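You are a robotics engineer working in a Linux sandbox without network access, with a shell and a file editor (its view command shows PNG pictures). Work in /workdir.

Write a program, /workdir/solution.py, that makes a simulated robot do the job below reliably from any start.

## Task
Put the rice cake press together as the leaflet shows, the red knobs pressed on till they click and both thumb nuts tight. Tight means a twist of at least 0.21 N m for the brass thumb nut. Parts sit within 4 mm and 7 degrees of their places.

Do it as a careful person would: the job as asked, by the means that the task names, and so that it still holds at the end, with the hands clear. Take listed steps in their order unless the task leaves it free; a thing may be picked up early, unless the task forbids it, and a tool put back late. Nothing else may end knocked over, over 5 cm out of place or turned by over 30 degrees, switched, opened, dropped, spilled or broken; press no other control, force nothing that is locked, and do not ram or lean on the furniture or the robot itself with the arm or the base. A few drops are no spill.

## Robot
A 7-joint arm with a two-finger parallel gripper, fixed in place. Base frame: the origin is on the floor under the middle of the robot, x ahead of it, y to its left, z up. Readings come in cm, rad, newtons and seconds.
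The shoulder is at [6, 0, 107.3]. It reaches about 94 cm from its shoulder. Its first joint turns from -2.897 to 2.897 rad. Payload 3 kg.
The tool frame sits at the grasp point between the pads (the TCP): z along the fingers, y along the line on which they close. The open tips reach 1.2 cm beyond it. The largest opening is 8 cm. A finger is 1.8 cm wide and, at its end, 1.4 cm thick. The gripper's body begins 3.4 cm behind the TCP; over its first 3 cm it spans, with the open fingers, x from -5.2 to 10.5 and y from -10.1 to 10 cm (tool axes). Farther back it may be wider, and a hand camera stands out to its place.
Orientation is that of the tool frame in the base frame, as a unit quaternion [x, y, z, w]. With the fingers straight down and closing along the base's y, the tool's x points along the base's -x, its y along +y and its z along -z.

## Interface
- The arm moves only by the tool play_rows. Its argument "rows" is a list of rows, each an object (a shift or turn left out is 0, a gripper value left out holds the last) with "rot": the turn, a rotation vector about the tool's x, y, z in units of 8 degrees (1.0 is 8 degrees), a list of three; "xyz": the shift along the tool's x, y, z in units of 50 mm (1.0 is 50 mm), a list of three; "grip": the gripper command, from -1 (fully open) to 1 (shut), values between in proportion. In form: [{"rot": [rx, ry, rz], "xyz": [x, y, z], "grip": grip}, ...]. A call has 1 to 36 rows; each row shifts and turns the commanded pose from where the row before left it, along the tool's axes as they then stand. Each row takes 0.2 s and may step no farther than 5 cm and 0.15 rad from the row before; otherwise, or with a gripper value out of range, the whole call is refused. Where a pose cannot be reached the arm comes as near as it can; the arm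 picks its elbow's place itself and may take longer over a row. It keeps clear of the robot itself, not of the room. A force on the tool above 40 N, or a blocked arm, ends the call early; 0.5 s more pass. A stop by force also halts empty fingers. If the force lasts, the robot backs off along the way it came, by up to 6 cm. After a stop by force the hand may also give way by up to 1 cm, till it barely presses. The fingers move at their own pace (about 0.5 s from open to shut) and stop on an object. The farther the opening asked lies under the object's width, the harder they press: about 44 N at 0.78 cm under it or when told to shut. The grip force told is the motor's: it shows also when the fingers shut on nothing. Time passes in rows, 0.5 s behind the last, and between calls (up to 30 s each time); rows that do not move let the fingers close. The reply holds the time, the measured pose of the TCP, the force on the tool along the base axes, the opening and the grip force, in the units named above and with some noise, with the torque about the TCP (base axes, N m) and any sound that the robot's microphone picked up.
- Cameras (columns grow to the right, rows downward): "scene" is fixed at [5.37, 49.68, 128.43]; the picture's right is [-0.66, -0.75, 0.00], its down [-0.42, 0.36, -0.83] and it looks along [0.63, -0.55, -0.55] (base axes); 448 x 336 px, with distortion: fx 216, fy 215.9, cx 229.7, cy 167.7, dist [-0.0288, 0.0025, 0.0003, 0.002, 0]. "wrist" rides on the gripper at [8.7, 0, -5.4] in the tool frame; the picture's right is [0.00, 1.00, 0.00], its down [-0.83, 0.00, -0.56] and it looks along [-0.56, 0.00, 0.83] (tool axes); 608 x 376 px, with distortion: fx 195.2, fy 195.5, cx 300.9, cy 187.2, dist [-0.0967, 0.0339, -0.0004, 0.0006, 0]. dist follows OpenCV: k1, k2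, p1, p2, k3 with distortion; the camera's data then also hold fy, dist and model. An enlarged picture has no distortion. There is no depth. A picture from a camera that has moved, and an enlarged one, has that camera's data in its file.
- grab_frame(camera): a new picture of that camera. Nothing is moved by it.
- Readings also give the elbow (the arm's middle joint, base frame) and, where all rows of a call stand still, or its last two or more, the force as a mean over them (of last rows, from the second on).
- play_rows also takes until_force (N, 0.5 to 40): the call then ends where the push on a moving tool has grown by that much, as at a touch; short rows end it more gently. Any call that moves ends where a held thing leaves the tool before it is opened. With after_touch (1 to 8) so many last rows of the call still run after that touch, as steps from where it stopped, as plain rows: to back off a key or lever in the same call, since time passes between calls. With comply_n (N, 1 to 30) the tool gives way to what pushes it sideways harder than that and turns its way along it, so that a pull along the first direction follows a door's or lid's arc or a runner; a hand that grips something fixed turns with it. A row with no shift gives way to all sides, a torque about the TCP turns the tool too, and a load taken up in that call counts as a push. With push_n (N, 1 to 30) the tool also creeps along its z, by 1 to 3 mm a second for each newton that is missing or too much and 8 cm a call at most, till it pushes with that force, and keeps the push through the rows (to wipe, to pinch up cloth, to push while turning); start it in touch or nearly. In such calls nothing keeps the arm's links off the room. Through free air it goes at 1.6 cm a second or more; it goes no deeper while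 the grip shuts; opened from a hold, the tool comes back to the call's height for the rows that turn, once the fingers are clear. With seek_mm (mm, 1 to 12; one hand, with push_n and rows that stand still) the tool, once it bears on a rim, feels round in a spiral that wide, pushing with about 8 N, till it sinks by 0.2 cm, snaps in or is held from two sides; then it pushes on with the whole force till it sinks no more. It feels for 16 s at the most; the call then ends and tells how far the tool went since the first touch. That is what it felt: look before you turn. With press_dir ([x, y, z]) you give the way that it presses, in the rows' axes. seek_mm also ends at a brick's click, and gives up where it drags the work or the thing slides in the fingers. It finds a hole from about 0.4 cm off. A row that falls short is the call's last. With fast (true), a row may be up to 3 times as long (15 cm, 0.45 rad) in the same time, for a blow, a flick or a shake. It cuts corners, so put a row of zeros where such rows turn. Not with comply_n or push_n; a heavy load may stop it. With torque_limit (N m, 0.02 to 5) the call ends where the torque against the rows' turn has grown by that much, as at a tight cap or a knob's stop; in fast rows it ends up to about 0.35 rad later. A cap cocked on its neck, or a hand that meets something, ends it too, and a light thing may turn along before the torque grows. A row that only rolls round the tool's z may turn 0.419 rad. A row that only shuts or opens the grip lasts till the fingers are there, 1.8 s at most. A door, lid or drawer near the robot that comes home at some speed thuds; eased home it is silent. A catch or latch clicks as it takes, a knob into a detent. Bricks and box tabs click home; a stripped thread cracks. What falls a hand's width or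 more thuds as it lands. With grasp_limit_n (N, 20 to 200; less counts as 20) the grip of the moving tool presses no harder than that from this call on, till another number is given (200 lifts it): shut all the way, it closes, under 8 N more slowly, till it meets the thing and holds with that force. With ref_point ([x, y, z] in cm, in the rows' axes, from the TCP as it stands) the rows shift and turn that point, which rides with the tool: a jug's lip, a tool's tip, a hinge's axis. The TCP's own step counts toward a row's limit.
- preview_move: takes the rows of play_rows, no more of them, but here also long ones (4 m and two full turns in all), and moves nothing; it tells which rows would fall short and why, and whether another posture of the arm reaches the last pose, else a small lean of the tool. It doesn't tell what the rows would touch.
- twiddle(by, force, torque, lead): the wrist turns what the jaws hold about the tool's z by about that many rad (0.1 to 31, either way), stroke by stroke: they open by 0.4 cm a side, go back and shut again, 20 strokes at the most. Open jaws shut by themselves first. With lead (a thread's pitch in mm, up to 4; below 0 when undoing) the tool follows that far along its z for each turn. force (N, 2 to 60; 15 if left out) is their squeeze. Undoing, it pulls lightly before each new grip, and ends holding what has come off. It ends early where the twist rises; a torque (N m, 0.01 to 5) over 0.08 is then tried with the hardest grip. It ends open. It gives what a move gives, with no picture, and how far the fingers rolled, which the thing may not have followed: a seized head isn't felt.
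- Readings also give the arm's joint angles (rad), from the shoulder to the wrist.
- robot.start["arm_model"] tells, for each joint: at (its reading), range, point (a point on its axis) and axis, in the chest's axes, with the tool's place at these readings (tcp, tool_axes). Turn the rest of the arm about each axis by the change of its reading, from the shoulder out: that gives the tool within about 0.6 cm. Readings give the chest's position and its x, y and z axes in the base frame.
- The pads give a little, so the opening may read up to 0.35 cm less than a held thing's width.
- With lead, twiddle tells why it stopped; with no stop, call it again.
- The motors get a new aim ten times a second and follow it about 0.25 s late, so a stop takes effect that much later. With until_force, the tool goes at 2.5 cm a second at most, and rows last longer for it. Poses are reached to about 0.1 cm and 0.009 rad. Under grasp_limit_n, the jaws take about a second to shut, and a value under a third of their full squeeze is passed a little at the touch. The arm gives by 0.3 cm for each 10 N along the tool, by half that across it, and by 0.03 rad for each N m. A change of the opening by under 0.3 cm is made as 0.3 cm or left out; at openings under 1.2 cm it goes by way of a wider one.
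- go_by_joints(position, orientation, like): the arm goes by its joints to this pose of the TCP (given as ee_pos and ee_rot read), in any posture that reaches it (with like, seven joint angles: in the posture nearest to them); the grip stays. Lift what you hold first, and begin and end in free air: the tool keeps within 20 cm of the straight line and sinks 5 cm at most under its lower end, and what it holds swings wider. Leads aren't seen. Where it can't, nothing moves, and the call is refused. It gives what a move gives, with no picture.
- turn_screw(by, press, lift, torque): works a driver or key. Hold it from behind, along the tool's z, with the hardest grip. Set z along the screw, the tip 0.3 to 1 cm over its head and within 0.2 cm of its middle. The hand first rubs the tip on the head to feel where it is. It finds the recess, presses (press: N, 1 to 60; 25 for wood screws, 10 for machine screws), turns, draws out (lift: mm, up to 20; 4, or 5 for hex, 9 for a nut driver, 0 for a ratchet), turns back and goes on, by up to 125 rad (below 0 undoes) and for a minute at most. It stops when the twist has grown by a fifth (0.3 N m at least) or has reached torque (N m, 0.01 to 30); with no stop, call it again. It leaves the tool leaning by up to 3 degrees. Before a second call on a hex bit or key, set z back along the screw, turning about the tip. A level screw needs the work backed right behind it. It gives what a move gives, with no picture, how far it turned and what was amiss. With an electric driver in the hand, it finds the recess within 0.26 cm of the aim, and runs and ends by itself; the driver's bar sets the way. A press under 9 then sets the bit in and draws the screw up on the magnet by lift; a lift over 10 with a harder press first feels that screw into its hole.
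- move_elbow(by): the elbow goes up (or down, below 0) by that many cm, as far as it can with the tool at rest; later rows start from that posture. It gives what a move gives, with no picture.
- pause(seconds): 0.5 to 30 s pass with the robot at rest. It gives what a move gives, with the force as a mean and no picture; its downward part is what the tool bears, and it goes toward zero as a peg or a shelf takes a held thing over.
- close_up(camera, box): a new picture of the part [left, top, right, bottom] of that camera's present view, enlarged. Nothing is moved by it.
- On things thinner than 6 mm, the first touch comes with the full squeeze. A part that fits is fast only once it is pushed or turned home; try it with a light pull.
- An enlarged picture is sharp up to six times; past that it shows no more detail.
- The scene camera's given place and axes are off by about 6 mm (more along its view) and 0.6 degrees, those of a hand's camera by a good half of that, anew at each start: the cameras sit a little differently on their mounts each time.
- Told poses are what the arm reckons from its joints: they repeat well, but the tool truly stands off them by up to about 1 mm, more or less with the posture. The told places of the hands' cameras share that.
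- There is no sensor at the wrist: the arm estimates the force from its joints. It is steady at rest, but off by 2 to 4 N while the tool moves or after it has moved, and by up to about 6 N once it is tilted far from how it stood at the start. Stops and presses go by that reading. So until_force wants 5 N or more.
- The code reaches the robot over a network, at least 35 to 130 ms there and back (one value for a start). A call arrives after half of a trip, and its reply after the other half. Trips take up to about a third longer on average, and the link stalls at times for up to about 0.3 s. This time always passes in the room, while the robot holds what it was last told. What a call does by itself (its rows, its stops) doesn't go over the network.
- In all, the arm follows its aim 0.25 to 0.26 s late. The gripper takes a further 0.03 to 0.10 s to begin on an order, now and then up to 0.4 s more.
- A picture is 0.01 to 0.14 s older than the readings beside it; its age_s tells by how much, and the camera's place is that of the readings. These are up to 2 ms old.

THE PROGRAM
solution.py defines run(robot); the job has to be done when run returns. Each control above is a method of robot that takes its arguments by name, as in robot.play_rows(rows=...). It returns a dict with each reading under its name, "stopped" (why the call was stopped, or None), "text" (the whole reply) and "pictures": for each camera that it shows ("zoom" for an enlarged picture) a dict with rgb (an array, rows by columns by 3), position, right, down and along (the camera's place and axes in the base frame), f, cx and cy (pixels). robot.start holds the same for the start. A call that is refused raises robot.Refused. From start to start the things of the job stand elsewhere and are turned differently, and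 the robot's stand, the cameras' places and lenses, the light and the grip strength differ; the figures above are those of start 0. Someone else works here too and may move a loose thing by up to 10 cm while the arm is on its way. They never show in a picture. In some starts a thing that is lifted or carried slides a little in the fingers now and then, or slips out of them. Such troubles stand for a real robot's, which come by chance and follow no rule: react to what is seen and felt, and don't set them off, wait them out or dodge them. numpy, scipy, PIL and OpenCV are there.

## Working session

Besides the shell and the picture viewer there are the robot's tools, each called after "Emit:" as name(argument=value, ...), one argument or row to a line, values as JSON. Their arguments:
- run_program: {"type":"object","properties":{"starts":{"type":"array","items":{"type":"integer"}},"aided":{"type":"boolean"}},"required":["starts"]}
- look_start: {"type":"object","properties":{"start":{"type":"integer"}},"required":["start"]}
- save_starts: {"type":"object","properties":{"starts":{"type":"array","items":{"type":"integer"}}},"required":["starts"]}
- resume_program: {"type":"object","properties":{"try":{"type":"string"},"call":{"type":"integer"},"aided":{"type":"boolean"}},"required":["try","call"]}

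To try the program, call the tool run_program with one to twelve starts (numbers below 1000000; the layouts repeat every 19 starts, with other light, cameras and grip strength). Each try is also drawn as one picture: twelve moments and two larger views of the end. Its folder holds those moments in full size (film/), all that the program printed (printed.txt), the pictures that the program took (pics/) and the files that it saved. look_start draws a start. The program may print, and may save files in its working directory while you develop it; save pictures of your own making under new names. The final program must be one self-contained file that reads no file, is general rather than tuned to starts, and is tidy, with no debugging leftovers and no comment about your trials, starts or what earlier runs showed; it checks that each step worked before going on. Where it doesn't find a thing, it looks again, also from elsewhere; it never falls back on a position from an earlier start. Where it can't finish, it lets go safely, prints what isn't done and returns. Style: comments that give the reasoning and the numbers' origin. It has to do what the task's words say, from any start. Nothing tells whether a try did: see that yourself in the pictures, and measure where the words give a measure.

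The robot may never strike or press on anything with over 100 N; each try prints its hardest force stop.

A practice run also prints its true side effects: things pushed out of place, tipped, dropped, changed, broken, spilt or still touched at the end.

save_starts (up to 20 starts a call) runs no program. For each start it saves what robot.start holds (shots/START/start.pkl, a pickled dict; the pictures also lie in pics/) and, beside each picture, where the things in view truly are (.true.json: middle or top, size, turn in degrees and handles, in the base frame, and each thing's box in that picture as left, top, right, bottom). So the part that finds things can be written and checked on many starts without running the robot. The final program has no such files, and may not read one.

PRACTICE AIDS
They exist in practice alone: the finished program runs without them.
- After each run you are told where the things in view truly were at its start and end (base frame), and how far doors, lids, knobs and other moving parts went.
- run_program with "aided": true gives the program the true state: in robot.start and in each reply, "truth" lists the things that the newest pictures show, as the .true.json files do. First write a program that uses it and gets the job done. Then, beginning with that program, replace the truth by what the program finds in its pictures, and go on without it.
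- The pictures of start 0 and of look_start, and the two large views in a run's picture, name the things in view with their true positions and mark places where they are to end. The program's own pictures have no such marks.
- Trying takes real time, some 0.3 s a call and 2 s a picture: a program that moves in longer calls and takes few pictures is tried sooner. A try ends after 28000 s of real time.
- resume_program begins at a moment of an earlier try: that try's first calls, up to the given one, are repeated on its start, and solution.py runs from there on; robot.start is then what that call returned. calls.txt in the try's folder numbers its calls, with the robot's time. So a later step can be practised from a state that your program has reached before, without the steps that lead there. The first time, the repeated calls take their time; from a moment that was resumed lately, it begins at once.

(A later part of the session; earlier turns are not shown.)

```bash
cd /workdir; cat src/10_head.py src/50_room.py
```

```text
"""Puts the rice cake press together as its leaflet shows.

Lengths are in cm, angles in degrees unless said otherwise, places in the base frame. The parts'
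sizes were measured in enlarged pictures; where the parts lie is always found by looking.
"""
import copy
import functools
import itertools

import cv2
import numpy as np
from scipy import ndimage
from scipy.optimize import least_squares
from scipy.spatial import cKDTree
from scipy.spatial.transform import Rotation

X, Y, UP = np.eye(3)
TABLE = 73.0                                # height of the work table's top
SHOULDER = np.array([6.0, 0.0, 107.3])

# A part's own frame has its origin in the middle of its underside, z up and x along a bar.
POST_X = (-15.2, 15.2)
POSTS = np.outer(POST_X, X)
CUP_X = (-10.2, -3.4, 3.4, 10.2)
# flat parts: length, width, thickness, holes as (place along the bar, radius)
SLABS = {
    "base": (35.0, 8.5, 1.3, []),
    "plate": (33.6, 6.0, 1.0, [(x, 0.465) for x in POST_X] + [(x, 2.447) for x in CUP_X]),
    "press bar": (33.6, 3.2, 1.2, [(x, 0.88) for x in POST_X] + [(x, 0.49) for x in CUP_X]),
    "top bar": (33.6, 2.4, 1.2, [(x, 0.475) for x in POST_X]),
    "holder": (10.0, 4.0, 1.2, []),
}
# round parts: their steps from the foot up, as (radius, height of the step's top)
TURNED = {
    "ring": [(2.39, 2.4)],
    "tamper": [(2.12, 1.6), (0.9, 5.0), (0.4, 7.4)],
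    "tube": [(0.8, 10.5)],
    "knob": [(1.09, 1.9)],
    "nut": [(0.8, 0.6), (1.43, 1.6)],
    "post": [(0.4, 16.2)],                  # measured from the base's underside
    "peg": [(0.4, 4.0)],                    # a tube stands on each of the holder's two, 6 cm apart
}
# the same in section: (radius, height) of the corners, anticlockwise round the material
SECTIONS = {
    "ring": [(2.19, 0.0), (2.39, 0.0), (2.39, 2.4), (2.19, 2.4)],
    "tamper": [(0.0, 0.0), (1.92, 0.0), (2.12, 0.2), (2.12, 1.6), (0.9, 1.6), (0.9, 5.0), (0.4, 5.0), (0.4, 7.15),
               (0.2, 7.4), (0.0, 7.4)],
    "tube": [(0.46, 0.0), (0.8, 0.0), (0.8, 10.5), (0.46, 10.5)],
    "knob": [(0.4, 0.0), (1.09, 0.0), (1.09, 1.55), (0.99, 1.8), (0.74, 1.9), (0.0, 1.9), (0.0, 1.2), (0.4, 1.2)],
    "nut": [(0.4, 0.0), (0.8, 0.0), (0.8, 0.6), (1.43, 0.6), (1.43, 1.6), (0.4, 1.6)],
}
REVERSIBLE = ("ring", "tube", *SLABS)       # these are the same either way up
# where each part is taken: the height of the fingertips over its foot
TIPS = {"plate": 0.25, "press bar": 0.25, "top bar": 0.25, "knob": 0.3, "nut": 0.45,
        "ring": 1.2,                        # the tips stay over the plate, which is 1 cm thick
        "tamper": 3.35,                     # by the shaft, with the pin's tip clear of the palm
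        "tube": 8.0}                        # near its top, since the post will stand out of it
# The leaflet's steps: the part, its places along the base, and the heights of its foot over the
# table at which it meets what it goes onto and at which it is home. At 14 cm a post's thread ends
# in the shoulder of its shank.
STEPS = {
    "plate": ((0.0,), (16.2, 14.0), 1.3),
    "ring": (CUP_X, (2.3,), 1.3),
    "tamper": (CUP_X, (3.7,), 1.3),
    "tube": (POST_X, (16.2, 14.0), 2.3),
    "press bar": ((0.0,), (16.2, 12.8, 8.7), 6.3),
    "knob": (CUP_X, (8.7,), 7.5),
    "top bar": ((0.0,), (16.2, 14.0), 12.8),
    "nut": (POST_X, (16.2,), 14.0),
}


def heading(yaw):
    return np.array([np.cos(np.radians(yaw)), np.sin(np.radians(yaw)), 0.0])


def bearing(vector):
    return float(np.degrees(np.arctan2(vector[1], vector[0])))


def azimuth(p):
    return bearing(p - SHOULDER)


def about_z(yaw):
    return Rotation.from_rotvec(np.multiply.outer(np.radians(yaw), UP))


def wrap(angle, low=-180.0, period=360.0):
    return (angle - low) % period + low


def at_height(p, z):
    return np.array([p[0], p[1], z], float)


def flat_distance(a, b):
    return float(np.hypot(a[0] - b[0], a[1] - b[1]))


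def height_of(kind):
    return SLABS[kind][2] if kind in SLABS else TURNED[kind][-1][1]


def width_of(kind, tips=None):
    """How wide a part is for fingers that reach down to `tips` over its foot."""
    if kind in SLABS:
        return SLABS[kind][1]
    return 2 * max(radius for radius, top in TURNED[kind] if top > (TIPS[kind] if tips is None else tips))


def hand_down(yaw, tilt=0.0):
    """Fingers down. The camera looks toward `yaw`; `tilt` swings the fingertips that way."""
    return about_z(yaw) * Rotation.from_rotvec(np.multiply.outer(np.radians(180.0 - tilt), [0.0, 1.0, 0.0]))


class Pose:
    """A place and a turn."""

    def __init__(self, place=(0.0, 0.0, 0.0), turn=Rotation.identity()):
        self.place = np.array(place, float)
        self.turn = turn

    def __mul__(self, other):
        return Pose(self.apply(other.place), self.turn * other.turn)

    def apply(self, points):
        return np.asarray(points) @ self.turn.as_matrix().T + self.place

    def inv(self):
        return Pose(-self.turn.inv().apply(self.place), self.turn.inv())

    def shifted(self, by):
        return Pose(self.place + by, self.turn)

    def nudged(self, twist):
        """Shifted and turned in its own axes by six numbers (cm and rad)."""
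        return self * Pose(twist[:3], Rotation.from_rotvec(twist[3:]))

    def axis(self, index):
        return self.turn.as_matrix()[:, index]

    @property
    def yaw(self):
        """Read off the y axis, which stays level when the hand tilts."""
        return wrap(bearing(self.axis(1)) - 90.0)

    @property
    def tilt(self):
        return float(np.degrees(np.arcsin(self.axis(2) @ heading(self.yaw))))


def standing(place, yaw=0.0):
    return Pose(place, about_z(yaw))


def leaning(angle):
    return Pose(turn=Rotation.from_rotvec(angle * Y, degrees=True))


def middle_of(kind, pose):
    return pose.apply(height_of(kind) / 2 * UP)


def turned_over(kind, pose):
    return pose * leaning(180.0).shifted(height_of(kind) * UP)


def spun(pose, y):
    """The pose, turned about its own z until its y lies as nearly as it can along `y`."""
    return pose * standing(np.zeros(3), bearing(pose.turn.inv().apply(y)) - 90.0)


# ---------------------------------------------------------------- room for the hand

# Boxes round the hand in the tool frame, as two corners; the fingers are added by their opening.
HAND = [((-2.35, -10.1, -5.5), (2.35, 10.1, -3.4)),     # the body, which widens toward the wrist
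        ((-2.8, -10.2, -7.5), (2.8, 10.2, -5.5)),
        ((-3.2, -10.4, -12.6), (3.2, 10.4, -7.5)),
        ((-5.2, -1.8, -8.5), (0.0, 1.8, -3.4)),         # a plug's housing
        ((0.0, -2.1, -10.0), (8.5, 2.1, -3.9)),         # the camera's stalk
        ((8.5, -2.1, -10.0), (10.7, 2.1, -5.2)),        # and the camera
        ((-2.5, -9.0, -19.0), (2.5, 9.0, -12.0))]       # the handle on the last link
LAST_LINK = (4.5, -10.2)                    # its radius, and where along the tool it begins
WRIST = (20.7, 8.8)                         # the wrist lies so far behind the TCP and beside the tool's axis
UPPER_ARM, FOREARM = 32.7, 39.3             # from the arm's model; the forearm's axis lies 12 degrees steeper
ARM_SPAN = (22.5, 71.5)                     # how near and how far from the shoulder the wrist can be
# The last joint allows -119 to 209 degrees between the hand's yaw and its azimuth; near those
# ends the elbow swings out.
TWIST = (-100.0, 190.0)
LEAFLET_LEAN, LEAFLET_TOP = 20.0, 100.0
CORNERS = np.array(list(itertools.product((0, 1), repeat=3)))


def twist(pose):
    return wrap(pose.yaw - azimuth(pose.place), -135.0)


def wrist_of(places, fingers):
    """Where the wrist is for these TCP places and directions of the fingers."""
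    behind = places - WRIST[0] * fingers
    inward = SHOULDER - behind
    inward = inward - (inward * fingers).sum(-1, keepdims=True) * fingers
    return behind + WRIST[1] * inward / np.linalg.norm(inward, axis=-1, keepdims=True)


def span(pose):
    return float(np.linalg.norm(wrist_of(pose.place, pose.axis(2)) - SHOULDER))


def wrist_angles(pose):
    """How far the hand bends down from the forearm, and how far the forearm rolls for a hand that leans
    sideways. The roll is most where the two are in line, and it adds to the twist of the last joint."""
    fingers = pose.axis(2)
    reach = wrist_of(pose.place, fingers) - SHOULDER
    length, out = np.linalg.norm(reach), heading(bearing(reach))
    dip = np.arccos(np.clip((length ** 2 + FOREARM ** 2 - UPPER_ARM ** 2) / (2 * length * FOREARM), -1, 1))
    slope = np.arcsin(reach[2] / length) - dip - np.radians(12.0)
    bend, side = fingers @ (np.sin(slope) * out - np.cos(slope) * UP), fingers @ np.cross(UP, out)
    # The elbow takes up the first 5 degrees by swinging out.
    return np.degrees([np.arcsin(bend), np.arctan2(side - np.clip(side, -0.09, 0.09), max(bend, 1e-3))])


def at_ease(pose):
    """Whether the arm holds this pose with its elbow up and no joint near its end."""
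    if not ARM_SPAN[0] < span(pose) < ARM_SPAN[1]:
        return False
    bend, roll = wrist_angles(pose)         # the wrist bends up by 33 degrees at most
    return bend > -25 and abs(roll) < 35 and all(TWIST[0] < twist(pose) + share * roll < TWIST[1] for share in (0, 1))


def at_a_stretch(pose):
    """Whether the arm holds this pose at all. When it is nearly straight, it can roll about itself
    so that the hand lies in its plane; the last joint's turn is then reckoned from that plane."""
    inward = pose.inv().apply(SHOULDER)
    return at_ease(pose) or (60.0 < span(pose) < ARM_SPAN[1] + 0.3 and -110 < wrap(bearing(inward), -135.0) < 212
                             and -125 < twist(pose) < 215)


def within_reach(pose, spare=0.0):
    """The pose, drawn toward the robot as far as the arm needs."""
    for _ in range(60):
        if span(pose) <= ARM_SPAN[1] - spare:
            break
        pose = pose.shifted(-0.5 * heading(azimuth(pose.place)))
    return pose


def finger_boxes(opening):
    """A finger is 1.4 cm thick at its end and about 2.6 cm at its root."""
    return [((-x, side * opening / 2, z0), (x, side * (opening / 2 + thick), z1))
            for side in (-1, 1) for x, thick, z0, z1 in ((0.95, 1.4, -1.0, 1.2), (1.1, 2.6, -3.4, -1.0))]


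def shell(kind):
    """Points on the outside of a part, close enough that no finger fits between them."""
    if kind in TURNED:
        lows = [0.0] + [top for _, top in TURNED[kind]]
        return np.array([radius * heading(angle) + z * UP for (radius, top), low in zip(TURNED[kind], lows)
                         for z in np.linspace(top, low, int(top - low) + 2)
                         for angle in np.linspace(0, 360, max(6, int(9 * radius)), endpoint=False)])
    length, width, top, _ = SLABS[kind]
    points = [[x, y, top] for x in np.linspace(-length / 2, length / 2, int(length) + 1)
              for y in np.linspace(-width / 2, width / 2, int(width / 1.5) + 1)]
    points += (CORNERS[::2] * [length, width, 0] - [length / 2, width / 2, 0]).tolist()
    uprights = {"base": ("post", POST_X), "holder": ("peg", (-3.0, 3.0))}.get(kind, (None, ()))
    return np.vstack([points] + [shell(uprights[0]) + [x, 0, 0] for x in uprights[1]])


SHELLS = {kind: shell(kind) for kind in [*SLABS, *TURNED]}


def corners_of(boxes):
    return np.array(boxes, float)[:, CORNERS, np.arange(3)].reshape(-1, 3)


class Thing:
    """A part, where it was last seen."""

    def __init__(self, kind, pose, score=1.0):
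        self.kind, self.pose, self.score = kind, pose, score
        self.fitted = kind == "base"        # whether it is part of the press
        self.fallen = False                 # whether it lies other than upright on the table

    def points(self):
        return self.pose.apply(SHELLS[self.kind])


class Room:
    """What stands on the table. All of it rises from the table, so a hand that is clear of it at
    some pose is also clear on the way straight down to that pose."""

    def __init__(self):
        self.things = []
        self.leaflet = None                 # the pose of its foot, and its width
        self.clutter = np.zeros((0, 3))
        self.litter = np.zeros((0, 3))      # places where nothing should be set down
        self.table = None
        self.shunned = []                   # poses of the tool at which a grasp has failed

    def loose(self, kind):
        return [thing for thing in self.things if thing.kind == kind and not thing.fitted]

    def without(self, things):
        room = copy.copy(self)
        room.things = [thing for thing in self.things if thing not in things]
        return room

    def points(self):
        return np.vstack([thing.points() for thing in self.things] + [self.clutter, self.leaflet_edges()])

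    def leaflet_edges(self):
        if self.leaflet is None:
            return np.zeros((0, 3))
        (foot, width), rise = self.leaflet, LEAFLET_TOP - TABLE
        side, top = width / 2 * X, rise * (UP + np.tan(np.radians(LEAFLET_LEAN)) * Y)
        corners = [-side, top - side, top + side, side]
        return foot.apply(np.vstack([np.linspace(a, b, 36) for a, b in zip(corners, corners[1:])]))

    def leaflet_gap(self, points):
        """The distance of points from the leaflet, taken as a wedge with its prop behind it."""
        if self.leaflet is None:
            return np.full(points.shape[:-1], np.inf)
        (foot, width), lean = self.leaflet, np.radians(LEAFLET_LEAN)
        x, y, z = np.moveaxis(foot.inv().apply(points), -1, 0)
        in_front = z * np.sin(lean) - y * np.cos(lean)
        return np.max([in_front, np.abs(x) - width / 2, z + TABLE - LEAFLET_TOP, y - 20.0], axis=0)

    def gaps(self, poses, boxes, arm=True):
        """For each pose of the tool, the least distance (up to 5 cm) of its boxes from the room.

        With `arm`, the arm's last links count too, and so does the table.
        """
        places = np.array([pose.place for pose in poses])
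        turns = np.array([pose.turn.as_matrix() for pose in poses])
        boxes = np.sort(np.array(boxes, float), axis=1)
        corners = corners_of(boxes) @ turns.transpose(0, 2, 1) + places[:, None]
        gap = np.minimum(self.leaflet_gap(corners).min(1), 5.0)
        points = self.points()
        if arm:
            gap = np.minimum(gap, corners[..., 2].min(1) - TABLE)
            # The wrist and the forearm, as balls of 6.5 cm on the way to the shoulder; both bulge to the left.
            wrist = wrist_of(places, turns[..., 2])
            back = (SHOULDER - wrist) / np.linalg.norm(SHOULDER - wrist, axis=1, keepdims=True)
            left = np.cross(turns[..., 2], wrist - places) / WRIST[1]
            for ball in (places - WRIST[0] * turns[..., 2], wrist, wrist + 7 * back, wrist + 14 * back,
                         wrist + 7 * left, wrist + 7 * left + 8 * back):
                if len(points):
                    gap = np.minimum(gap, cKDTree(points).query(ball)[0] - 6.5)
                gap = np.minimum(gap, self.leaflet_gap(ball) - 6.5)
        low, high = corners.min((0, 1)) - 5.0, corners.max((0, 1)) + 5.0
        points = points[((points > low) & (points < high)).all(1)]
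        if not len(points):
            return gap
        local = ((points - places[:, None]) @ turns).astype(np.float32).transpose(2, 0, 1).copy()
        for first, last in boxes.astype(np.float32):
            out = [np.maximum(np.maximum(first[i] - local[i], local[i] - last[i]), 0) for i in range(3)]
            gap = np.minimum(gap, np.sqrt((out[0] ** 2 + out[1] ** 2 + out[2] ** 2).min(1)))
        if arm:
            beside = np.maximum(np.hypot(local[0], local[1]) - LAST_LINK[0], 0)
            gap = np.minimum(gap, np.hypot(beside, np.maximum(local[2] - LAST_LINK[1], 0)).min(1))
        return gap

    def hides(self, place, eye):
        """Whether the leaflet or the press stands in the line of sight from `eye` to `place`."""
        sight = np.linspace(place, eye, 80)
        press = [thing.points() for thing in self.things if thing.fitted]
        if self.leaflet_gap(sight).min() < 0:
            return True
        return bool(press) and cKDTree(np.vstack(press)).query(sight)[0].min() < 0.9
```

```bash
cd /workdir; cat src/60_arm.py; ls runs | tail -12
```

```text
# ---------------------------------------------------------------- the arm and its camera

class Trouble(Exception):
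    """A step did not go as planned; it can be tried again after a new look."""


SHORT = "the arm fell short"


def line(start, goal, step, least=1):
    """Poses on the straight way from one pose to another, a row apart."""
    turn = (start.turn.inv() * goal.turn).as_rotvec()
    count = max(least, int(np.ceil(max(np.linalg.norm(goal.place - start.place) / step, np.linalg.norm(turn) / 0.12))))
    return [Pose(start.place + f * (goal.place - start.place), start.turn * Rotation.from_rotvec(f * turn))
            for f in np.arange(1, count + 1) / count]


def swing(start, goal):
    """Poses on a way round the shoulder, on which the last joint stays within its range."""
    ends = np.array([[azimuth(p.place), flat_distance(p.place, SHOULDER), p.place[2], twist(p)] for p in (start, goal)])
    leans = [about_z(-p.yaw) * p.turn for p in (start, goal)]
    lean = (leans[0].inv() * leans[1]).as_rotvec()
    change = ends[1] - ends[0]
    length = np.linalg.norm([np.radians(change[0]) * ends[:, 1].max(), change[1], change[2]])
    turn = np.radians(abs(change[0] + change[3])) + np.linalg.norm(lean)
    count = max(1, int(np.ceil(max(length / 3.5, turn / 0.13))))     # a row may take 5 cm and 0.15 rad
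    poses = []
    for f in np.arange(count + 1) / count:
        around, out, z, twisted = ends[0] + f * change
        poses.append(Pose(at_height(SHOULDER + out * heading(around), z),
                          about_z(around + twisted) * leans[0] * Rotation.from_rotvec(f * lean)))
    return poses


class Arm:
    """Moves the tool. Each move is reckoned from the pose last read, so no error adds up."""

    def __init__(self, robot, room):
        self.robot, self.room = robot, room
        self.load = None                    # the thing in the fingers
        self.hold = None                    # its pose in the tool frame
        self.width = 0.0                    # and its width between the pads
        self.heard = ""
        self.stalled = False                # whether the last twiddle ended at a rising twist
        self.read(robot.start)

    def read(self, reply):
        self.reply = reply
        self.pose = Pose(reply["ee_pos"], Rotation.from_quat(reply["ee_rot"]))
        self.opening = float(reply["grip_width"])
        self.heard += f" {reply.get('heard', '')}"
        log_reply(reply)  #dbg
        return reply["stopped"]

    def follow(self, poses, rest=0, opening=None, **options):
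        """Goes through the poses, a row each, and rests; returns why it was stopped, or None."""
        way = [self.pose]
        for goal in poses + [poses[-1] if poses else self.pose] * rest:
            way += line(way[-1], goal, 4.8)
        steps = [a.inv() * b for a, b in zip(way, way[1:])]
        rows = [{"xyz": (step.place / 5).tolist(), "rot": (step.turn.as_rotvec(degrees=True) / 8).tolist()}
                for step in steps]
        if opening is not None:
            rows[0]["grip"] = float(np.clip(1 - opening / 4, -1, 1))
        for first in range(0, len(rows), 36):
            stopped = self.read(self.robot.play_rows(rows=rows[first:first + 36], **options))
            if stopped:
                return stopped
            if poses and np.linalg.norm(self.pose.place - way[min(first + 36, len(rows))].place) > 0.8:
                return SHORT
        return None

    def grip(self, opening):
        self.follow([], rest=3, opening=opening)

    def holding(self):
        return self.opening > self.width - 0.45

    def check(self, stopped):
        """Raises if the load is gone or a free move was stopped."""
        if self.load is not None and not self.holding():
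            raise Trouble(f"the {self.load.kind} slipped out")
        if stopped:
            raise Trouble(f"a move was stopped: {stopped}")

    def move(self, goal, step=3.0, rest=0, **options):
        self.check(self.follow(line(self.pose, goal, step), rest, **options))

    def rise(self, by, step=1.0):
        self.move(self.pose.shifted(by * UP), step)

    def push(self, force, rows, **options):
        """Presses straight down with this force for so many rows."""
        self.follow([], rest=rows, push_n=force, press_dir=self.pose.turn.inv().apply(-UP).tolist(), **options)
        self.check(None)

    def stir(self, radius, by):
        """Sinks by so much while it goes round three times at this radius; takes back what it could not sink."""
        start = self.pose
        self.follow([start.shifted(radius * min(5 * f, 1.0, 12 * (1 - f)) * heading(1080 * f) - by * f * UP)
                     for f in np.arange(1, 35) / 34], rest=2)
        self.check(None)
        held = self.pose.place[2] - start.place[2] + by
        if held > 0.15:
            self.rise(held)

    def twiddle(self, **options):
        self.stalled = bool(self.read(self.robot.twiddle(**options)))

    def back_out(self, by=2.0):
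        """Goes slowly straight up, off whatever the hand or its load is on or next to."""
        for _ in range(10):
            self.follow(line(self.pose, within_reach(self.pose.shifted(by * UP)), 0.5))
            if self.gaps([self.pose])[0] > 0.5:
                break

    def gaps(self, poses, opening=None):
        """The room left round the hand, its fingers and its load at these poses."""
        boxes = HAND + finger_boxes(self.opening if opening is None else opening)
        if self.load is not None:
            points = self.hold.apply(SHELLS[self.load.kind])
            boxes.append((points.min(0), points.max(0)))
        return self.room.without([self.load]).gaps(poses, boxes)

    def route(self, goal, opening):
        """Up, across and down, no higher than it takes to pass everything by 1.5 cm.

        Keeping low spares a part a long fall if it slips.
        """
        way = swing(self.pose, goal)
        # Where the way begins or ends close to something, it need not keep farther off than that.
        spare = np.clip(self.gaps([self.pose, goal], opening).min() - 0.1, 0.3, 1.5) if len(way) < 4 else 1.5
        floor = min(self.pose.place[2], goal.place[2])
        while True:
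            across = [within_reach(Pose(at_height(p.place, max(p.place[2], floor)), p.turn)) for p in way]
            easy = floor > TABLE + 25 or max(abs(wrist_angles(pose)[1]) for pose in across) < 45
            if floor > LEAFLET_TOP + 12 or easy and self.gaps(across, opening).min() > spare:
                break
            floor += 1.5
        ends = [line(a, b, 3.0) if np.linalg.norm(a.place - b.place) > 0.01 else []
                for a, b in ((self.pose, across[0]), (across[-1], goal))]
        log("travel", goal.place, round(twist(goal)), round(goal.tilt), "floor", round(floor, 1), "q", np.array(self.reply["joint angles"]))  #dbg
        # A row of rest at each corner keeps the arm from cutting it.
        return ends[0] + ends[0][-1:] + across[1:] + across[-1:] * bool(ends[1]) + ends[1]

    def unwind(self):
        """Brings the elbow back into the upright plane through the hand, if it has swung out of it.

        The first and third joints can wind against each other until one is at its end. The move by
        joints may sink by 5 cm, so it is made well over the leaflet's top.
        """
        if abs(self.reply["joint angles"][2]) < 0.9:
            return
        log("UNWIND", np.array(self.reply["joint angles"]))  #dbg
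        height = max(self.pose.place[2], LEAFLET_TOP + 12.0)
        self.follow(line(self.pose, within_reach(Pose(at_height(self.pose.place, height), self.pose.turn), 3.0), 3.0))
        around, twisted = azimuth(self.pose.place), np.clip(twist(self.pose), -60.0, 150.0)
        if self.pose.place[2] > LEAFLET_TOP + 6.0:
            self.check(self.read(self.robot.go_by_joints(
                position=at_height(SHOULDER + 50.0 * heading(around), height).tolist(),
                orientation=hand_down(around + twisted).as_quat().tolist(),
                like=[float(np.radians(around)), 0.1, 0.0, 1.7, 0.0, 1.3, float(-np.radians(twisted))])))
        log("UNWOUND", np.array(self.reply["joint angles"]), self.pose.place, twisted)  #dbg

    def travel(self, goal, rest=0, opening=None):
        """Goes to a pose through free air. If the arm falls short, it mends its posture and goes on."""
        for again in (False, True, True):
            if self.load is None or again:
                self.unwind()
            stopped = self.follow(self.route(goal, max(self.opening, opening or 0.0)), rest, opening)
            if stopped != SHORT:
                break
            log("SHORT", self.reply["text"].replace("\n", " | "))  #dbg
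            self.read(self.robot.move_elbow(by=20.0))
        self.check(stopped)

    def settle(self, goal, probes=((0.0, 0.0, 0.0),), within=0.03):
        """Creeps to a pose until the `probes` (tool frame) lie `within` their places, seen from above.

        The joints stick and then jump by some 0.5 mm, so this takes a few tries.
        """
        aim = self.pose.place
        for attempt in range(12):
            miss = np.linalg.norm((self.pose.apply(probes) - goal.apply(probes))[:, :2], axis=1).max()
            if miss < within * (1 + attempt / 10) and abs(self.pose.place[2] - goal.place[2]) < 0.12:
                break
            share = 1.0 if miss > 0.15 else 0.6
            step = self.pose.inv() * goal
            aim = aim + share * (goal.place - self.pose.place)
            self.move(self.pose.nudged(share * np.append(step.place, step.turn.as_rotvec())), rest=1)
            if np.linalg.norm(aim - self.pose.place) > 0.25:        # it is held; more would only strain it
                self.move(self.pose.shifted(self.pose.place - aim), rest=1)
                log("HELD")  #dbg
                break
        log("settled", attempt, round(miss, 3))  #dbg

    def lower(self, z, step=0.1, force=7.0, up=UP):
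        """Goes down along `up` until the TCP is at `z` or meets something; returns what is left of the way."""
        if self.pose.place[2] > z:
            goal = self.pose.shifted((z - self.pose.place[2]) / up[2] * up)
            self.follow(line(self.pose, goal, step), until_force=force)
            self.check(None)
        return self.pose.place[2] - z


class Eye:
    """The hand camera. The arm has to be at rest for a picture, which is up to 0.14 s old."""

    # as told: it looks at the fingers at 34.2 degrees
    TOLD = Pose([8.66, 0.0, -5.37], Rotation.from_euler("zy", [90.0, -34.2], degrees=True))

    def __init__(self, robot, arm):
        self.robot, self.arm = robot, arm
        self.lens = robot.start["pictures"]["wrist"]
        self.mount = self.TOLD
        self.wood = wood_colour(self.lens["rgb"])

    def view(self, picture):
        # The picture gives the hand's turn more finely than the readings do.
        tool = Pose(self.arm.pose.place, (told_pose(picture) * self.TOLD.inv()).turn)
        return View(picture, tool * self.mount, self.wood, tool)

    def part(self, box):
        return self.view(self.robot.close_up(camera="wrist", box=[float(b) for b in box])["pictures"]["zoom"])

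    def between(self):
        """An enlarged picture of what is between and under the fingers."""
        return self.part([140, 60, 464, 345] if self.arm.opening > 4.5 else [190, 60, 414, 345])

    def whole(self):
        return self.view(self.robot.grab_frame(camera="wrist")["pictures"]["wrist"])

    def on(self, points, margin=1.0):
        """An enlarged picture that holds these points with a margin, as far as the camera sees them."""
        lens = View(self.lens, self.arm.pose * self.mount, self.wood)
        points = (np.reshape(points, (-1, 1, 3)) + margin * np.vstack([np.eye(3), -np.eye(3)])).reshape(-1, 3)
        size = np.array(lens.image.shape[1::-1], float)
        pixels = np.clip(lens.project(points), 0, size)
        half = size / 2 * np.clip((np.ptp(pixels, axis=0) / size).max(), 1 / 6, 0.75)
        middle = np.clip((pixels.min(0) + pixels.max(0)) / 2, half, size - half)
        return self.part([*(middle - half), *(middle + half)])

    def above(self, place, turn, height):
        """The tool's pose that puts the camera `height` over a place."""
        return Pose(place + height * UP - turn.apply(self.mount.place), turn)
054_start47
055_start23
056_start23
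057_start47
058_start21
058_start24
058_start25
058_start30
058_start33
058_start36
058_start41
058_start46
```

```bash
cd /workdir; cat src/70_scout.py
```

```text
# ---------------------------------------------------------------- keeping track of the table

class Scout:
    """Finds the parts, and finds them again when they have been moved."""

    def __init__(self, robot, arm, eye, room):
        self.robot, self.arm, self.eye, self.room = robot, arm, eye, room
        self.base = None
        self.explored = False
        self.surveys = 0
        self.bench = None                   # where the plate lay at first, with y away from the robot
        self.lost = {}                      # for each kind of part, the place where one was last seen or held

    def find_plate(self):
        """Looks for the green plate in the first pictures, then in a sweep round the robot."""
        def views():
            yield self.eye.view(self.robot.start["pictures"]["wrist"])
            scene = self.robot.start["pictures"]["scene"]
            yield View(scene, told_pose(scene), wood_colour(scene["rgb"]))
            for around in (20, -30, 70, -80, 120):
                self.arm.travel(Pose(at_height(SHOULDER + 50 * heading(around), 108), hand_down(around, -5)), rest=2)
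                yield self.eye.whole()

        for view in views():
            guesses = slab_guesses(Plan([view], SHOULDER, TABLE + 1, 95, 0.3), "plate")
            if guesses:
                place = guesses[0].place
                return standing(place, wrap(guesses[0].yaw, azimuth(place) - 180, 180))
        raise Trouble("the green plate is nowhere to be seen")

    def overview(self):
        """Pictures of the whole bench from 42 cm up, over the leaflet's top; each time from a little elsewhere."""
        shift = (0.0, 7.0, -7.0)[self.surveys % 3]
        self.surveys += 1
        turn = hand_down(self.bench.yaw + 180, -24)
        places = [self.bench.apply([x + shift, 5.0 - shift, 0.0]) for x in (-50, -28, -6, 16, 38)]
        if flat_distance(places[-1], self.arm.pose.place) < flat_distance(places[0], self.arm.pose.place):
            places.reverse()
        views = []
        for place in places:
            self.arm.travel(within_reach(self.eye.above(place, turn, 42.0), 2.0), rest=2)
            views.append(self.eye.part([114, 8, 494, 243]))     # all above the fingers, 44 degrees each way
        keep("overview", views)  #dbg
        return views

    def find_slab(self, views, plan, kind, known=()):
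        """The pose of a flat part that lies on the table, or None."""
        guesses = [guess for guess in slab_guesses(plan, kind) if depth_in(self.room.table, guess.place) > 0]
        # Edges agree less until the camera is calibrated, and the top bar's are faint.
        least = 0.2 if self.eye.mount is Eye.TOLD or kind == "top bar" else 0.55
        pose = best_fit(views, kind, [*guesses, *known], least)
        return None if pose is None else standing(pose.place, wrap(pose.yaw, self.bench.yaw - 90, 180))

    def map_table(self, views):
        """Notes the table, the base, the bars and the leaflet."""
        room = self.room
        plan = Plan(views, self.bench.place, TABLE + 1.1, 70, 0.15)
        room.table = find_table(plan)
        poses = {kind: self.find_slab(views, plan, kind) for kind in ("base", "plate", "press bar", "top bar")}
        if poses["base"] is None or poses["plate"] is None:
            raise Trouble("the base and the plate are not both to be seen")
        room.things = [Thing(kind, pose) for kind, pose in poses.items() if pose is not None]
        self.base = room.things[0]
        plan = Plan(views, self.bench.place, TABLE, 75, 0.25)
        room.leaflet, room.clutter = find_leaflet(plan, self.base.pose, room.table), find_clutter(plan)
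        log("leaflet", [(self.base.pose.inv().apply(p.place), round(p.yaw - self.base.pose.yaw), round(w)) for p, w in [room.leaflet] * (room.leaflet is not None)])  #dbg

    def calibrate(self, more_views):
        """The camera sits some millimetres off its told place; the parts have less than one of play."""
        plate = self.room.loose("plate")[0]
        views = []
        # Turning the hand all round shows the camera's shift; two heights and tilts tell its lean
        # from that, and both ends of the plate its turn about the fingers.
        for x, twisted, tilt, height in ((13, 165, -10, 20), (-13, 120, -25, 30), (13, 70, 0, 24),
                                         (-13, 20, 5, 20), (13, -30, -25, 30), (-13, -75, -10, 24)):
            place = plate.pose.apply([x, 0.0, 1.0])
            self.arm.travel(self.clear_of_all(self.eye.above(place, hand_down(azimuth(place) + twisted, tilt), height)),
                            rest=2)
            views.append(self.eye.part([152, 0, 456, 188]))
        keep("cal", views)  #dbg
        mount, pose, support = calibrate(views, self.eye.mount, plate.pose)
        log("mount", (self.eye.TOLD.inv() * mount).place * 10, (self.eye.TOLD.inv() * mount).turn.as_rotvec() * 1e3, support)  #dbg
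        if support < 0.6:
            raise Trouble("the pictures of the plate do not agree")
        self.eye.mount, plate.pose = mount, pose
        for view in more_views:
            view.camera = view.tool * mount

    def explore(self):
        self.bench = self.find_plate()
        views = self.overview()
        self.map_table(views)
        self.calibrate(views)
        self.map_table(views)
        self.notice(views, 45.0)
        self.note_litter(Plan(views, self.bench.place, TABLE + 1.1, 70, 0.15))
        self.explored = True
        log("found", [(t.kind, round(t.score, 2)) for t in self.room.things])  #dbg

    def survey(self):
        """Looks over the whole bench again, and closely at each part that is not seen where it was."""
        room = self.room
        views = self.overview()
        plan = Plan(views, self.bench.place, TABLE + 1.1, 70, 0.15)
        self.check_press(self.find_slab(views, plan, "base", [self.base.pose]))
        room.things = [thing for thing in room.things if not thing.fallen]      # they are sought anew
        before = {thing: thing.pose.place for kind in STEPS for thing in room.loose(kind)}
        for thing in before:
            thing.score = 0.0
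        for kind in ("plate", "press bar", "top bar"):
            for thing in room.loose(kind):
                pose = self.find_slab(views, plan, kind, [thing.pose])
                if pose is not None:
                    thing.pose, thing.score = pose, 1.0
        self.notice(views, 45.0)
        for thing in [thing for kind in STEPS for thing in room.loose(kind)]:
            if thing not in before or thing.score == 0 or flat_distance(thing.pose.place, before[thing]) > 1.0:
                self.inspect(thing)
        for kind in STEPS:
            self.hunt(kind, views)
        self.note_litter(plan)

    def note_litter(self, plan):
        self.room.litter = find_litter(plan, np.vstack([thing.points() for thing in self.room.things]))

    def check_press(self, seen):
        """If the base seems to have moved, its posts decide; the parts on it hide much of its outline."""
        known = self.base.pose
        if seen is None or np.abs(seen.apply(POSTS) - known.apply(POSTS)).max() < 0.8:
            return
        for pose in (known, seen):
            self.move_press(pose)
            try:
                return self.measure_posts(hand_down(wrap(pose.yaw, azimuth(pose.place) - 45, 180), -15))
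            except Trouble:
                self.move_press(known)

    def hunt(self, kind, views):
        """Looks for the missing parts of a kind at the likeliest places, last where one was lost."""
        room, lost = self.room, self.lost.get(kind)

        def missing():
            return sum(thing.kind == kind for thing in room.things) < len(STEPS[kind][0])

        if missing():
            places = suspects(room, views, kind)
            if lost is not None:
                places.sort(key=lambda found: flat_distance(found[0].place, lost.place) / 100 - found[1])
            log("suspects", kind, [(p.place[:2].round(), round(p.yaw), round(s, 2)) for p, s in places])  #dbg
            for pose in [pose for pose, _ in places[:5]] + [lost] * (lost is not None):
                if missing():
                    room.things.append(Thing(kind, standing(at_height(pose.place, TABLE), pose.yaw)))
                    self.inspect(room.things[-1])
            if lost is not None and missing():
                self.lost[kind] = lost

    def look_round(self, place, margin):
        """Enlarged pictures of a place from four sides, some 30 degrees from the upright."""
        views, yaw = [], azimuth(place) + 90
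        for out, left in ((-1, -1), (1, -1), (1, 1), (-1, 1)):
            eye = place + 9.0 * (out * heading(yaw - 90) + left * heading(yaw))
            pose = self.eye.above(eye, hand_down(yaw, -20 - 10 * left), 17.0 + margin / 2)
            self.arm.travel(self.clear_of_all(pose), rest=2, opening=8.0)
            views.append(self.eye.on(place, margin))
        return views

    def inspect(self, thing):
        """Measures a loose part however it lies. Returns whether it is there; if not, it is struck off."""
        room, kind = self.room, thing.kind
        middle = middle_of(kind, thing.pose)
        views = self.look_round(middle, 20.0 if kind in SLABS else 4.0 + height_of(kind) / 2)
        keep("inspect " + kind, views)  #dbg
        others = [other for other in room.things if other.kind == kind and other is not thing]
        press = cKDTree(np.vstack([other.points() for other in room.things if other.fitted])[:, :2])
        on_press = press.query(thing.points()[:, :2])[0].min() < 2.0
        for level in (0.0, 4.0, 8.0, 12.0)[:4 if on_press else 1]:
            floor = standing(at_height(middle, TABLE + level), bearing(thing.pose.axis(0)))
            pose, support = find_fallen(views, kind, floor, others)
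            log("inspect", kind, middle.round(1), level, "->", middle_of(kind, pose), "lean", round(np.degrees(np.arccos(pose.axis(2)[2]))), round(support, 2))  #dbg
            if support > 0.57:              # stray lines can match half of an outline; a part shows more of it
                break
        else:
            self.lose(thing)
            return False
        thing.pose, thing.score = pose, support
        foot = TABLE + SLABS["holder"][2] * (kind == "tube" and pose.place[2] > TABLE + 0.6)
        thing.fallen = bool(pose.axis(2)[2] < 0.98 or thing.points()[:, 2].max() > foot + height_of(kind) + 0.45)
        if not thing.fallen:
            thing.pose = standing(at_height(middle_of(kind, pose), foot), bearing(pose.axis(0)))
        return True

    def lose(self, thing):
        self.room.things.remove(thing)
        self.lost[thing.kind] = thing.pose

    def clear_of_all(self, pose, away=UP):
        """The pose, raised and drawn in until the hand is within reach and 2 cm from everything."""
        while self.arm.gaps([within_reach(pose, 1.0)])[0] < 2.0:
            pose = pose.shifted(away)
        return within_reach(pose, 1.0)

    def notice(self, views, half, middle=None):
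        """Brings the loose round parts up to date with what these views show."""
        room = self.room
        for kind, (count, _, _) in ROUND.items():
            if sum(thing.kind == kind and thing.fitted for thing in room.things) == count:
                continue
            foot = TABLE + SLABS["holder"][2] * (kind == "tube")
            sights = []
            for view in views:
                def possible(top):
                    return depth_in(room.table, top) > -3 and not room.hides(top, view.place)

                centre = view.place if middle is None else middle
                for place, score in find_round(view, kind, foot, centre, half, possible):
                    slant = flat_distance(place, view.place) / (view.place[2] - foot)
                    sights.append((slant, Thing(kind, standing(place), score)))
            seen = []
            for _, thing in sorted(sights, key=lambda sight: sight[0]):         # the steepest view places it best
                if all(flat_distance(thing.pose.place, other.pose.place) > 2.0 for other in seen):
                    seen.append(thing)
            log("seen", kind, [(self.bench.inv().apply(t.pose.place)[:2].round(), round(t.score, 2)) for t in seen])  #dbg
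            self.merge(kind, seen, views)
        # The holder is known by the two tubes on its pegs.
        for a, b in itertools.combinations([thing.pose.place for thing in room.loose("tube")], 2):
            if abs(flat_distance(a, b) - 6.0) < 0.7:
                room.things = room.without(room.loose("holder")).things
                room.things.append(Thing("holder", standing(at_height((a + b) / 2, TABLE), bearing(b - a))))

    def merge(self, kind, seen, views):
        """Takes in new sightings. If the parts then are too many, those that these views miss have gone."""
        room = self.room
        unseen = [thing for thing in room.loose(kind) if thing is not self.arm.load]
        fallen = [middle_of(kind, thing.pose) for thing in unseen if thing.fallen]
        for new in seen:
            old = min(unseen, key=lambda thing: flat_distance(thing.pose.place, new.pose.place), default=None)
            if any(flat_distance(middle, new.pose.place) < 4.0 for middle in fallen):
                continue
            if old is not None and flat_distance(old.pose.place, new.pose.place) < 2.0:
                old.pose, old.score = standing(at_height(new.pose.place, old.pose.place[2])), new.score
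                unseen.remove(old)
            else:
                room.things.append(new)

        extra = sum(thing.kind == kind for thing in room.things) - ROUND[kind][0]
        missed = [thing for thing in unseen if not thing.fallen and any(view.shows(thing.pose.place) for view in views)]
        for thing in sorted(missed, key=lambda thing: thing.score)[:max(extra, 0)]:
            room.things.remove(thing)

    def locate(self, thing, grasp):
        """Looks at a loose part and its surroundings from over its grasp, and measures where it is."""
        kind, top = thing.kind, thing.pose.place + height_of(thing.kind) * UP
        if thing.fallen:
            if not self.inspect(thing):
                raise Trouble(f"the {kind} is not where it was")
            return
        if kind in SLABS:                   # a bar has to lie along the picture's long side
            pose = self.eye.above(top, hand_down(wrap(thing.pose.yaw + 90, azimuth(top) - 90, 180), -20), 28.0)
        else:
            pose = Pose(top + 18.0 * UP, hand_down(grasp.yaw, np.clip(grasp.tilt, -22, 0)))
        self.arm.travel(self.clear_of_all(pose), rest=2, opening=8.0)
        view = self.eye.on(thing.points(), 11.0)
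        keep("locate " + kind, [view])  #dbg
        self.notice([view], 16.0, top)
        if kind in SLABS:
            pose = self.find_slab([view], Plan([view], top, TABLE + 1.1, 30, 0.12), kind)
            if pose is None:
                raise Trouble(f"the {kind} is not where it was")
            thing.pose = pose
        if thing not in self.room.things:
            raise Trouble(f"the {kind} is not where it was")
        free = (0, 1, 5) if kind in SLABS else (0, 1)
        pose, support = fit([view], kind, thing.pose, free, shifts_in(X, Y, 0.6, 0.05))
        log("located", kind, pose.place, round(pose.yaw, 2), round(support, 2))  #dbg
        if support < (0.3 if kind in ("top bar", "tube") else 0.45):        # these two have faint edges
            self.lose(thing)
            raise Trouble(f"the {kind} is not where it was")
        thing.pose = pose

    def measure(self, feature, pose, turn, aside=np.zeros(3)):
        """Looks down on a feature of the press; returns where it is."""
        height = {"cup": 1.0, "pin": 7.4}.get(feature) or height_of(feature)
        top = pose.place + height * UP
        # The picture ends 10 degrees behind the fingers' direction, so a hand that leans forward stands back.
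        hand = Pose(top, turn)
        sight = UP - np.tan(np.radians(max(hand.tilt + 3.0, 0.0))) * heading(hand.yaw)
        self.arm.travel(self.clear_of_all(self.eye.above(top + aside + 12.0 * sight, turn, 0.0), sight), rest=2)
        view = self.eye.on(top, 3.6 if feature in ("cup", "ring") else 1.9)
        # A wide search may be drawn down a post's shank, so a narrow one is made as well.
        fits = [fit([view], feature, pose, (0, 1), shifts_in(X, Y, half, 0.04)) for half in (0.2, 0.5, 1.2)]
        found, support = max(fits, key=lambda found: found[1])
        log("measured", feature, found.place, (found.place - pose.place)[:2], round(support, 2), "from", (view.place - top).round(1))  #dbg
        if support < (0.3 if feature in ("cup", "ring") else 0.5):          # they are many-sided, so a circle fits less
            raise Trouble(f"a {feature} of the press is not where it was")
        return found

    def measure_posts(self, turn):
        """Places the base by the tips of its posts. The look goes past the side of a bar in the hand."""
        base = self.base
        ends = sorted(POST_X, key=lambda x: flat_distance(base.pose.apply([x, 0, 0]), self.arm.pose.place))
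        # The camera is 12 cm over the post and about 5.3 cm over the bar, whose side it passes by 1.4 cm.
        aside = -(self.arm.width / 2 + 1.4) * 12.0 / 5.3 * base.pose.axis(1) * (self.arm.load is not None)
        tips = {x: self.measure("post", base.pose * Pose([x, 0, 0]), turn, aside).place for x in ends}
        left, right = (tips[x] for x in POST_X)
        log("posts apart", round(flat_distance(left, right), 3))  #dbg
        if abs(flat_distance(left, right) - 2 * POST_X[1]) > 0.15:
            raise Trouble("the posts' places do not agree")
        self.move_press(standing((left + right) / 2, bearing(right - left)))

    def move_press(self, pose):
        """Notes a new pose of the base and of all that is fitted to it."""
        change = pose * self.base.pose.inv()
        for thing in self.room.things:
            if thing.fitted:
                thing.pose = change * thing.pose
```

```bash
cd /workdir; cat dev/lg.sh; for s in 33; do dev/lg.sh 058_start$s 170 | grep -vE "settled|travel" | head -90; done
```

```text
#!/bin/bash
d=$(ls -d /workdir/runs/$1* | tail -1)
grep -v -E "travel|seen |settled|^  File|^    .*[~^]|^$" $d/log.txt | cut -c1-${2:-220}
  10    16 slab base [0.99]
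  10    16 slab plate [0.86]
  10    16 slab press bar [0.82]
  10    16 slab top bar [0.93]
  10    16 leaflet [(array([ 3.35, 12.59,  0.  ]), -1, 42)]
  22    38 mount [-0.56  2.29  2.93] [-1.31  5.38 -0.25] 0.9702970297029703
  22    38 slab base [0.88]
  22    38 slab plate [1.0]
  22    38 slab press bar [0.86]
  22    38 slab top bar [0.91]
  22    38 leaflet [(array([ 3.21, 12.52,  0.  ]), -1, 42)]
  22    38 found [('base', 1.0), ('plate', 1.0), ('press bar', 1.0), ('top bar', 1.0), ('ring', 1.0), ('ring', 0.82), ('ring', 0.79), ('ring', 0.88), ('tamper', 0.91), ('
  22    38 ===== plate0
  24    55 slab plate [1.0]
  24    55 located plate [52.87 23.97 73.  ] -45.7 1.0
  24    55 grasp plate -73 0 45.5
  26    60 last look [-0.   -0.01  0.02] 0.78
  29    65 gripped plate 5.96 28.2
  30    65 hold plate [-0.   -0.02  0.01] -0.1 0.77 5.96 
  32    69    !  [49.1, 27.04, 92.58] [2.1, -0.1, 0.5] 7.96 {'heard': 'thud'}
  32    69 SABOTAGE plate [49.1  27.04 92.58] roll 4 on base [-6.65 -9.88 19.58]
  35    73 TROUBLE the plate slipped out [49.13 26.98 94.55] 0.0 
  46    91 slab base [0.96, 0.96]
  46    91 slab press bar [0.83, 0.88]
  46    91 slab top bar [0.88, 0.88]
  46    91 suspects plate [(array([51., 24.]), 141, 0.49), (array([46., 27.]), 141, 0.47)]
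  54   118 inspect plate [50.8 23.5 73.5] 0.0 -> [48.35 25.63 74.79] lean 4 0.95
  54   118 CLEAR plate None None
  56   143    ! stopped in row 14: the force on the tool changed by as much as was ask [47.57, 26.68, 76.59] [0.1, -0.9, 0.1] 0.0 {}
  57   148 DRAG plate [-5.2  3.   0. ] [-5.19  3.01 -1.47] 0
  60   154 UNWIND [ 1.51 -0.45 -0.92  2.69 -0.71  0.88 -1.03]
  62   158 UNWOUND [ 0.57 -0.18  0.01  2.14 -0.    1.18 -1.61] [ 47.87  27.41 112.03] 92.51729946388079
  68   165 inspect plate [44.7 27.7 74.8] 0.0 -> [46.03 27.38 74.86] lean 5 0.93
  68   165 CLEAR plate None None
  70   186    ! stopped in row 13: the force on the tool changed by as much as was ask [45.52, 29.06, 76.73] [0.2, -0.3, 0.2] 0.0 {}
  71   191 DRAG plate [ 4.24 -4.24  0.  ] [ 4.26 -4.21 -0.6 ] 0
  80   204 inspect plate [49.  24.4 74.9] 0.0 -> [50.08 23.93 74.21] lean 12 0.97
  80   204 CLEAR plate plate [50.02 23.85 73.72]
  88   228 inspect plate [50.1 23.9 74.2] 0.0 -> [50.09 23.95 74.25] lean 12 0.92
  88   228 grasp plate -64 -1 46.8
  90   248 last look [0.   0.02 0.  ] 0.66
  96   256 gripped plate 5.96 27.9
 100   268    ! stopped in row 9: the force on the tool changed by as much as was aske [29.19, 71.03, 75.12] [0.9, 0.1, 0.2] 5.96 {}
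 100   268 aside plate [29.17 70.99 73.  ] 0.65 tilt 0 0 lean 0 q [ 1.31  1.07 -0.09  1.23  0.12  0.84  0.41]
 110   282 inspect plate [29.2 71.  73.5] 0.0 -> [29.17 71.02 73.56] lean 0 0.94
 112   298 slab plate [1.0]
 112   298 located plate [29.18 71.05 73.  ] 44.4 1.0
 112   298 grasp plate -28 0 67.0
 114   304 last look [ 0.   -0.01  0.02] 0.81
 115   306    ! stopped in row 5: the force on the tool changed by as much as was aske [29.24, 71.12, 75.13] [1.5, 0.4, 0.4] 6.76 {}
 115   306 TROUBLE the fingers met something on the way to the plate [29.24 71.12 75.13] 6.76 
 127   323 slab base [0.81, 0.8]
 127   323 slab plate [1.0, 1.0]
 127   323 slab press bar [0.82, 0.83]
 127   323 slab top bar [0.91, 0.91]
 135   346 inspect ring [36.6 39.9 74.2] 0.0 -> [37.78 37.05 75.45] lean 90 0.82
 143   362 inspect tamper [37.4 36.9 76.7] 0.0 -> [37.36 36.63 76.25] lean 4 0.28
 143   362 CLEAR ring ring [37.93 35.86 75.45]
 151   382 inspect ring [37.8 37.1 75.4] 0.0 -> [37.78 37.05 75.44] lean 90 0.9
 151   382 grasp ring 48 -35 50.8
 153   390 last look [ 0.   -0.04 -0.  ] 0.71
 155   395 gripped ring 4.76 28.2
 159   409    ! stopped in row 14: the force on the tool changed by as much as was ask [35.37, 34.7, 75.27] [0.3, 0.7, -0.7] 4.76 {}
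 159   409 aside ring [35.53 34.93 73.  ] 0.03 tilt 34 33 lean 21 q [ 0.74  0.62  0.11  2.06 -0.03  1.04 -3.05]
 169   423 inspect ring [35.5 34.9 74.2] 0.0 -> [35.17 34.87 74.25] lean 0 0.85
 171   432 slab plate [1.0]
 171   432 located plate [29.19 71.02 73.  ] 44.4 1.0
 171   432 grasp plate 152 0 67.0
 173   437 last look [0.   0.01 0.01] 0.81
 174   439    ! stopped in row 5: the force on the tool changed by as much as was aske [29.3, 71.19, 75.17] [0.5, 1.1, -0.7] 6.8 {}
 174   439 TROUBLE the fingers met something on the way to the plate [29.3  71.19 75.17] 6.8 
 186   456 slab base [0.91, 0.91]
 186   456 slab plate [1.0, 1.0]
 186   456 slab press bar [0.87, 0.86]
 186   456 slab top bar [0.9, 0.9]
 188   474 slab plate [1.0]
 188   474 located plate [29.17 71.02 73.  ] 44.38 1.0
 188   474 grasp plate -28 0 67.0
 190   479 last look [ 0.   -0.   -0.01] 0.84
 191   481 TROUBLE the fingers met something on the way to the plate [29.21 71.17 75.06] 6.8 
 203   499 slab base [0.93, 0.93]
 203   499 slab plate [1.0, 1.0]
 203   499 slab press bar [0.92, 0.92]
 203   499 slab top bar [0.9, 0.9]
 206   515 slab plate [1.0]
 206   515 located plate [29.17 71.02 73.  ] 44.38 1.0
 206   515 grasp plate -28 0 67.0
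 208   520 last look [ 0.   -0.01  0.02] 0.85
 210   523    ! stopped in row 5: the force on the tool changed by as much as was aske [29.17, 71.16, 75.16] [1.7, -0.7, -0.7] 6.8 {}
 210   523 TROUBLE the fingers met something on the way to the plate [29.17 71.16 75.16] 6.8 
```

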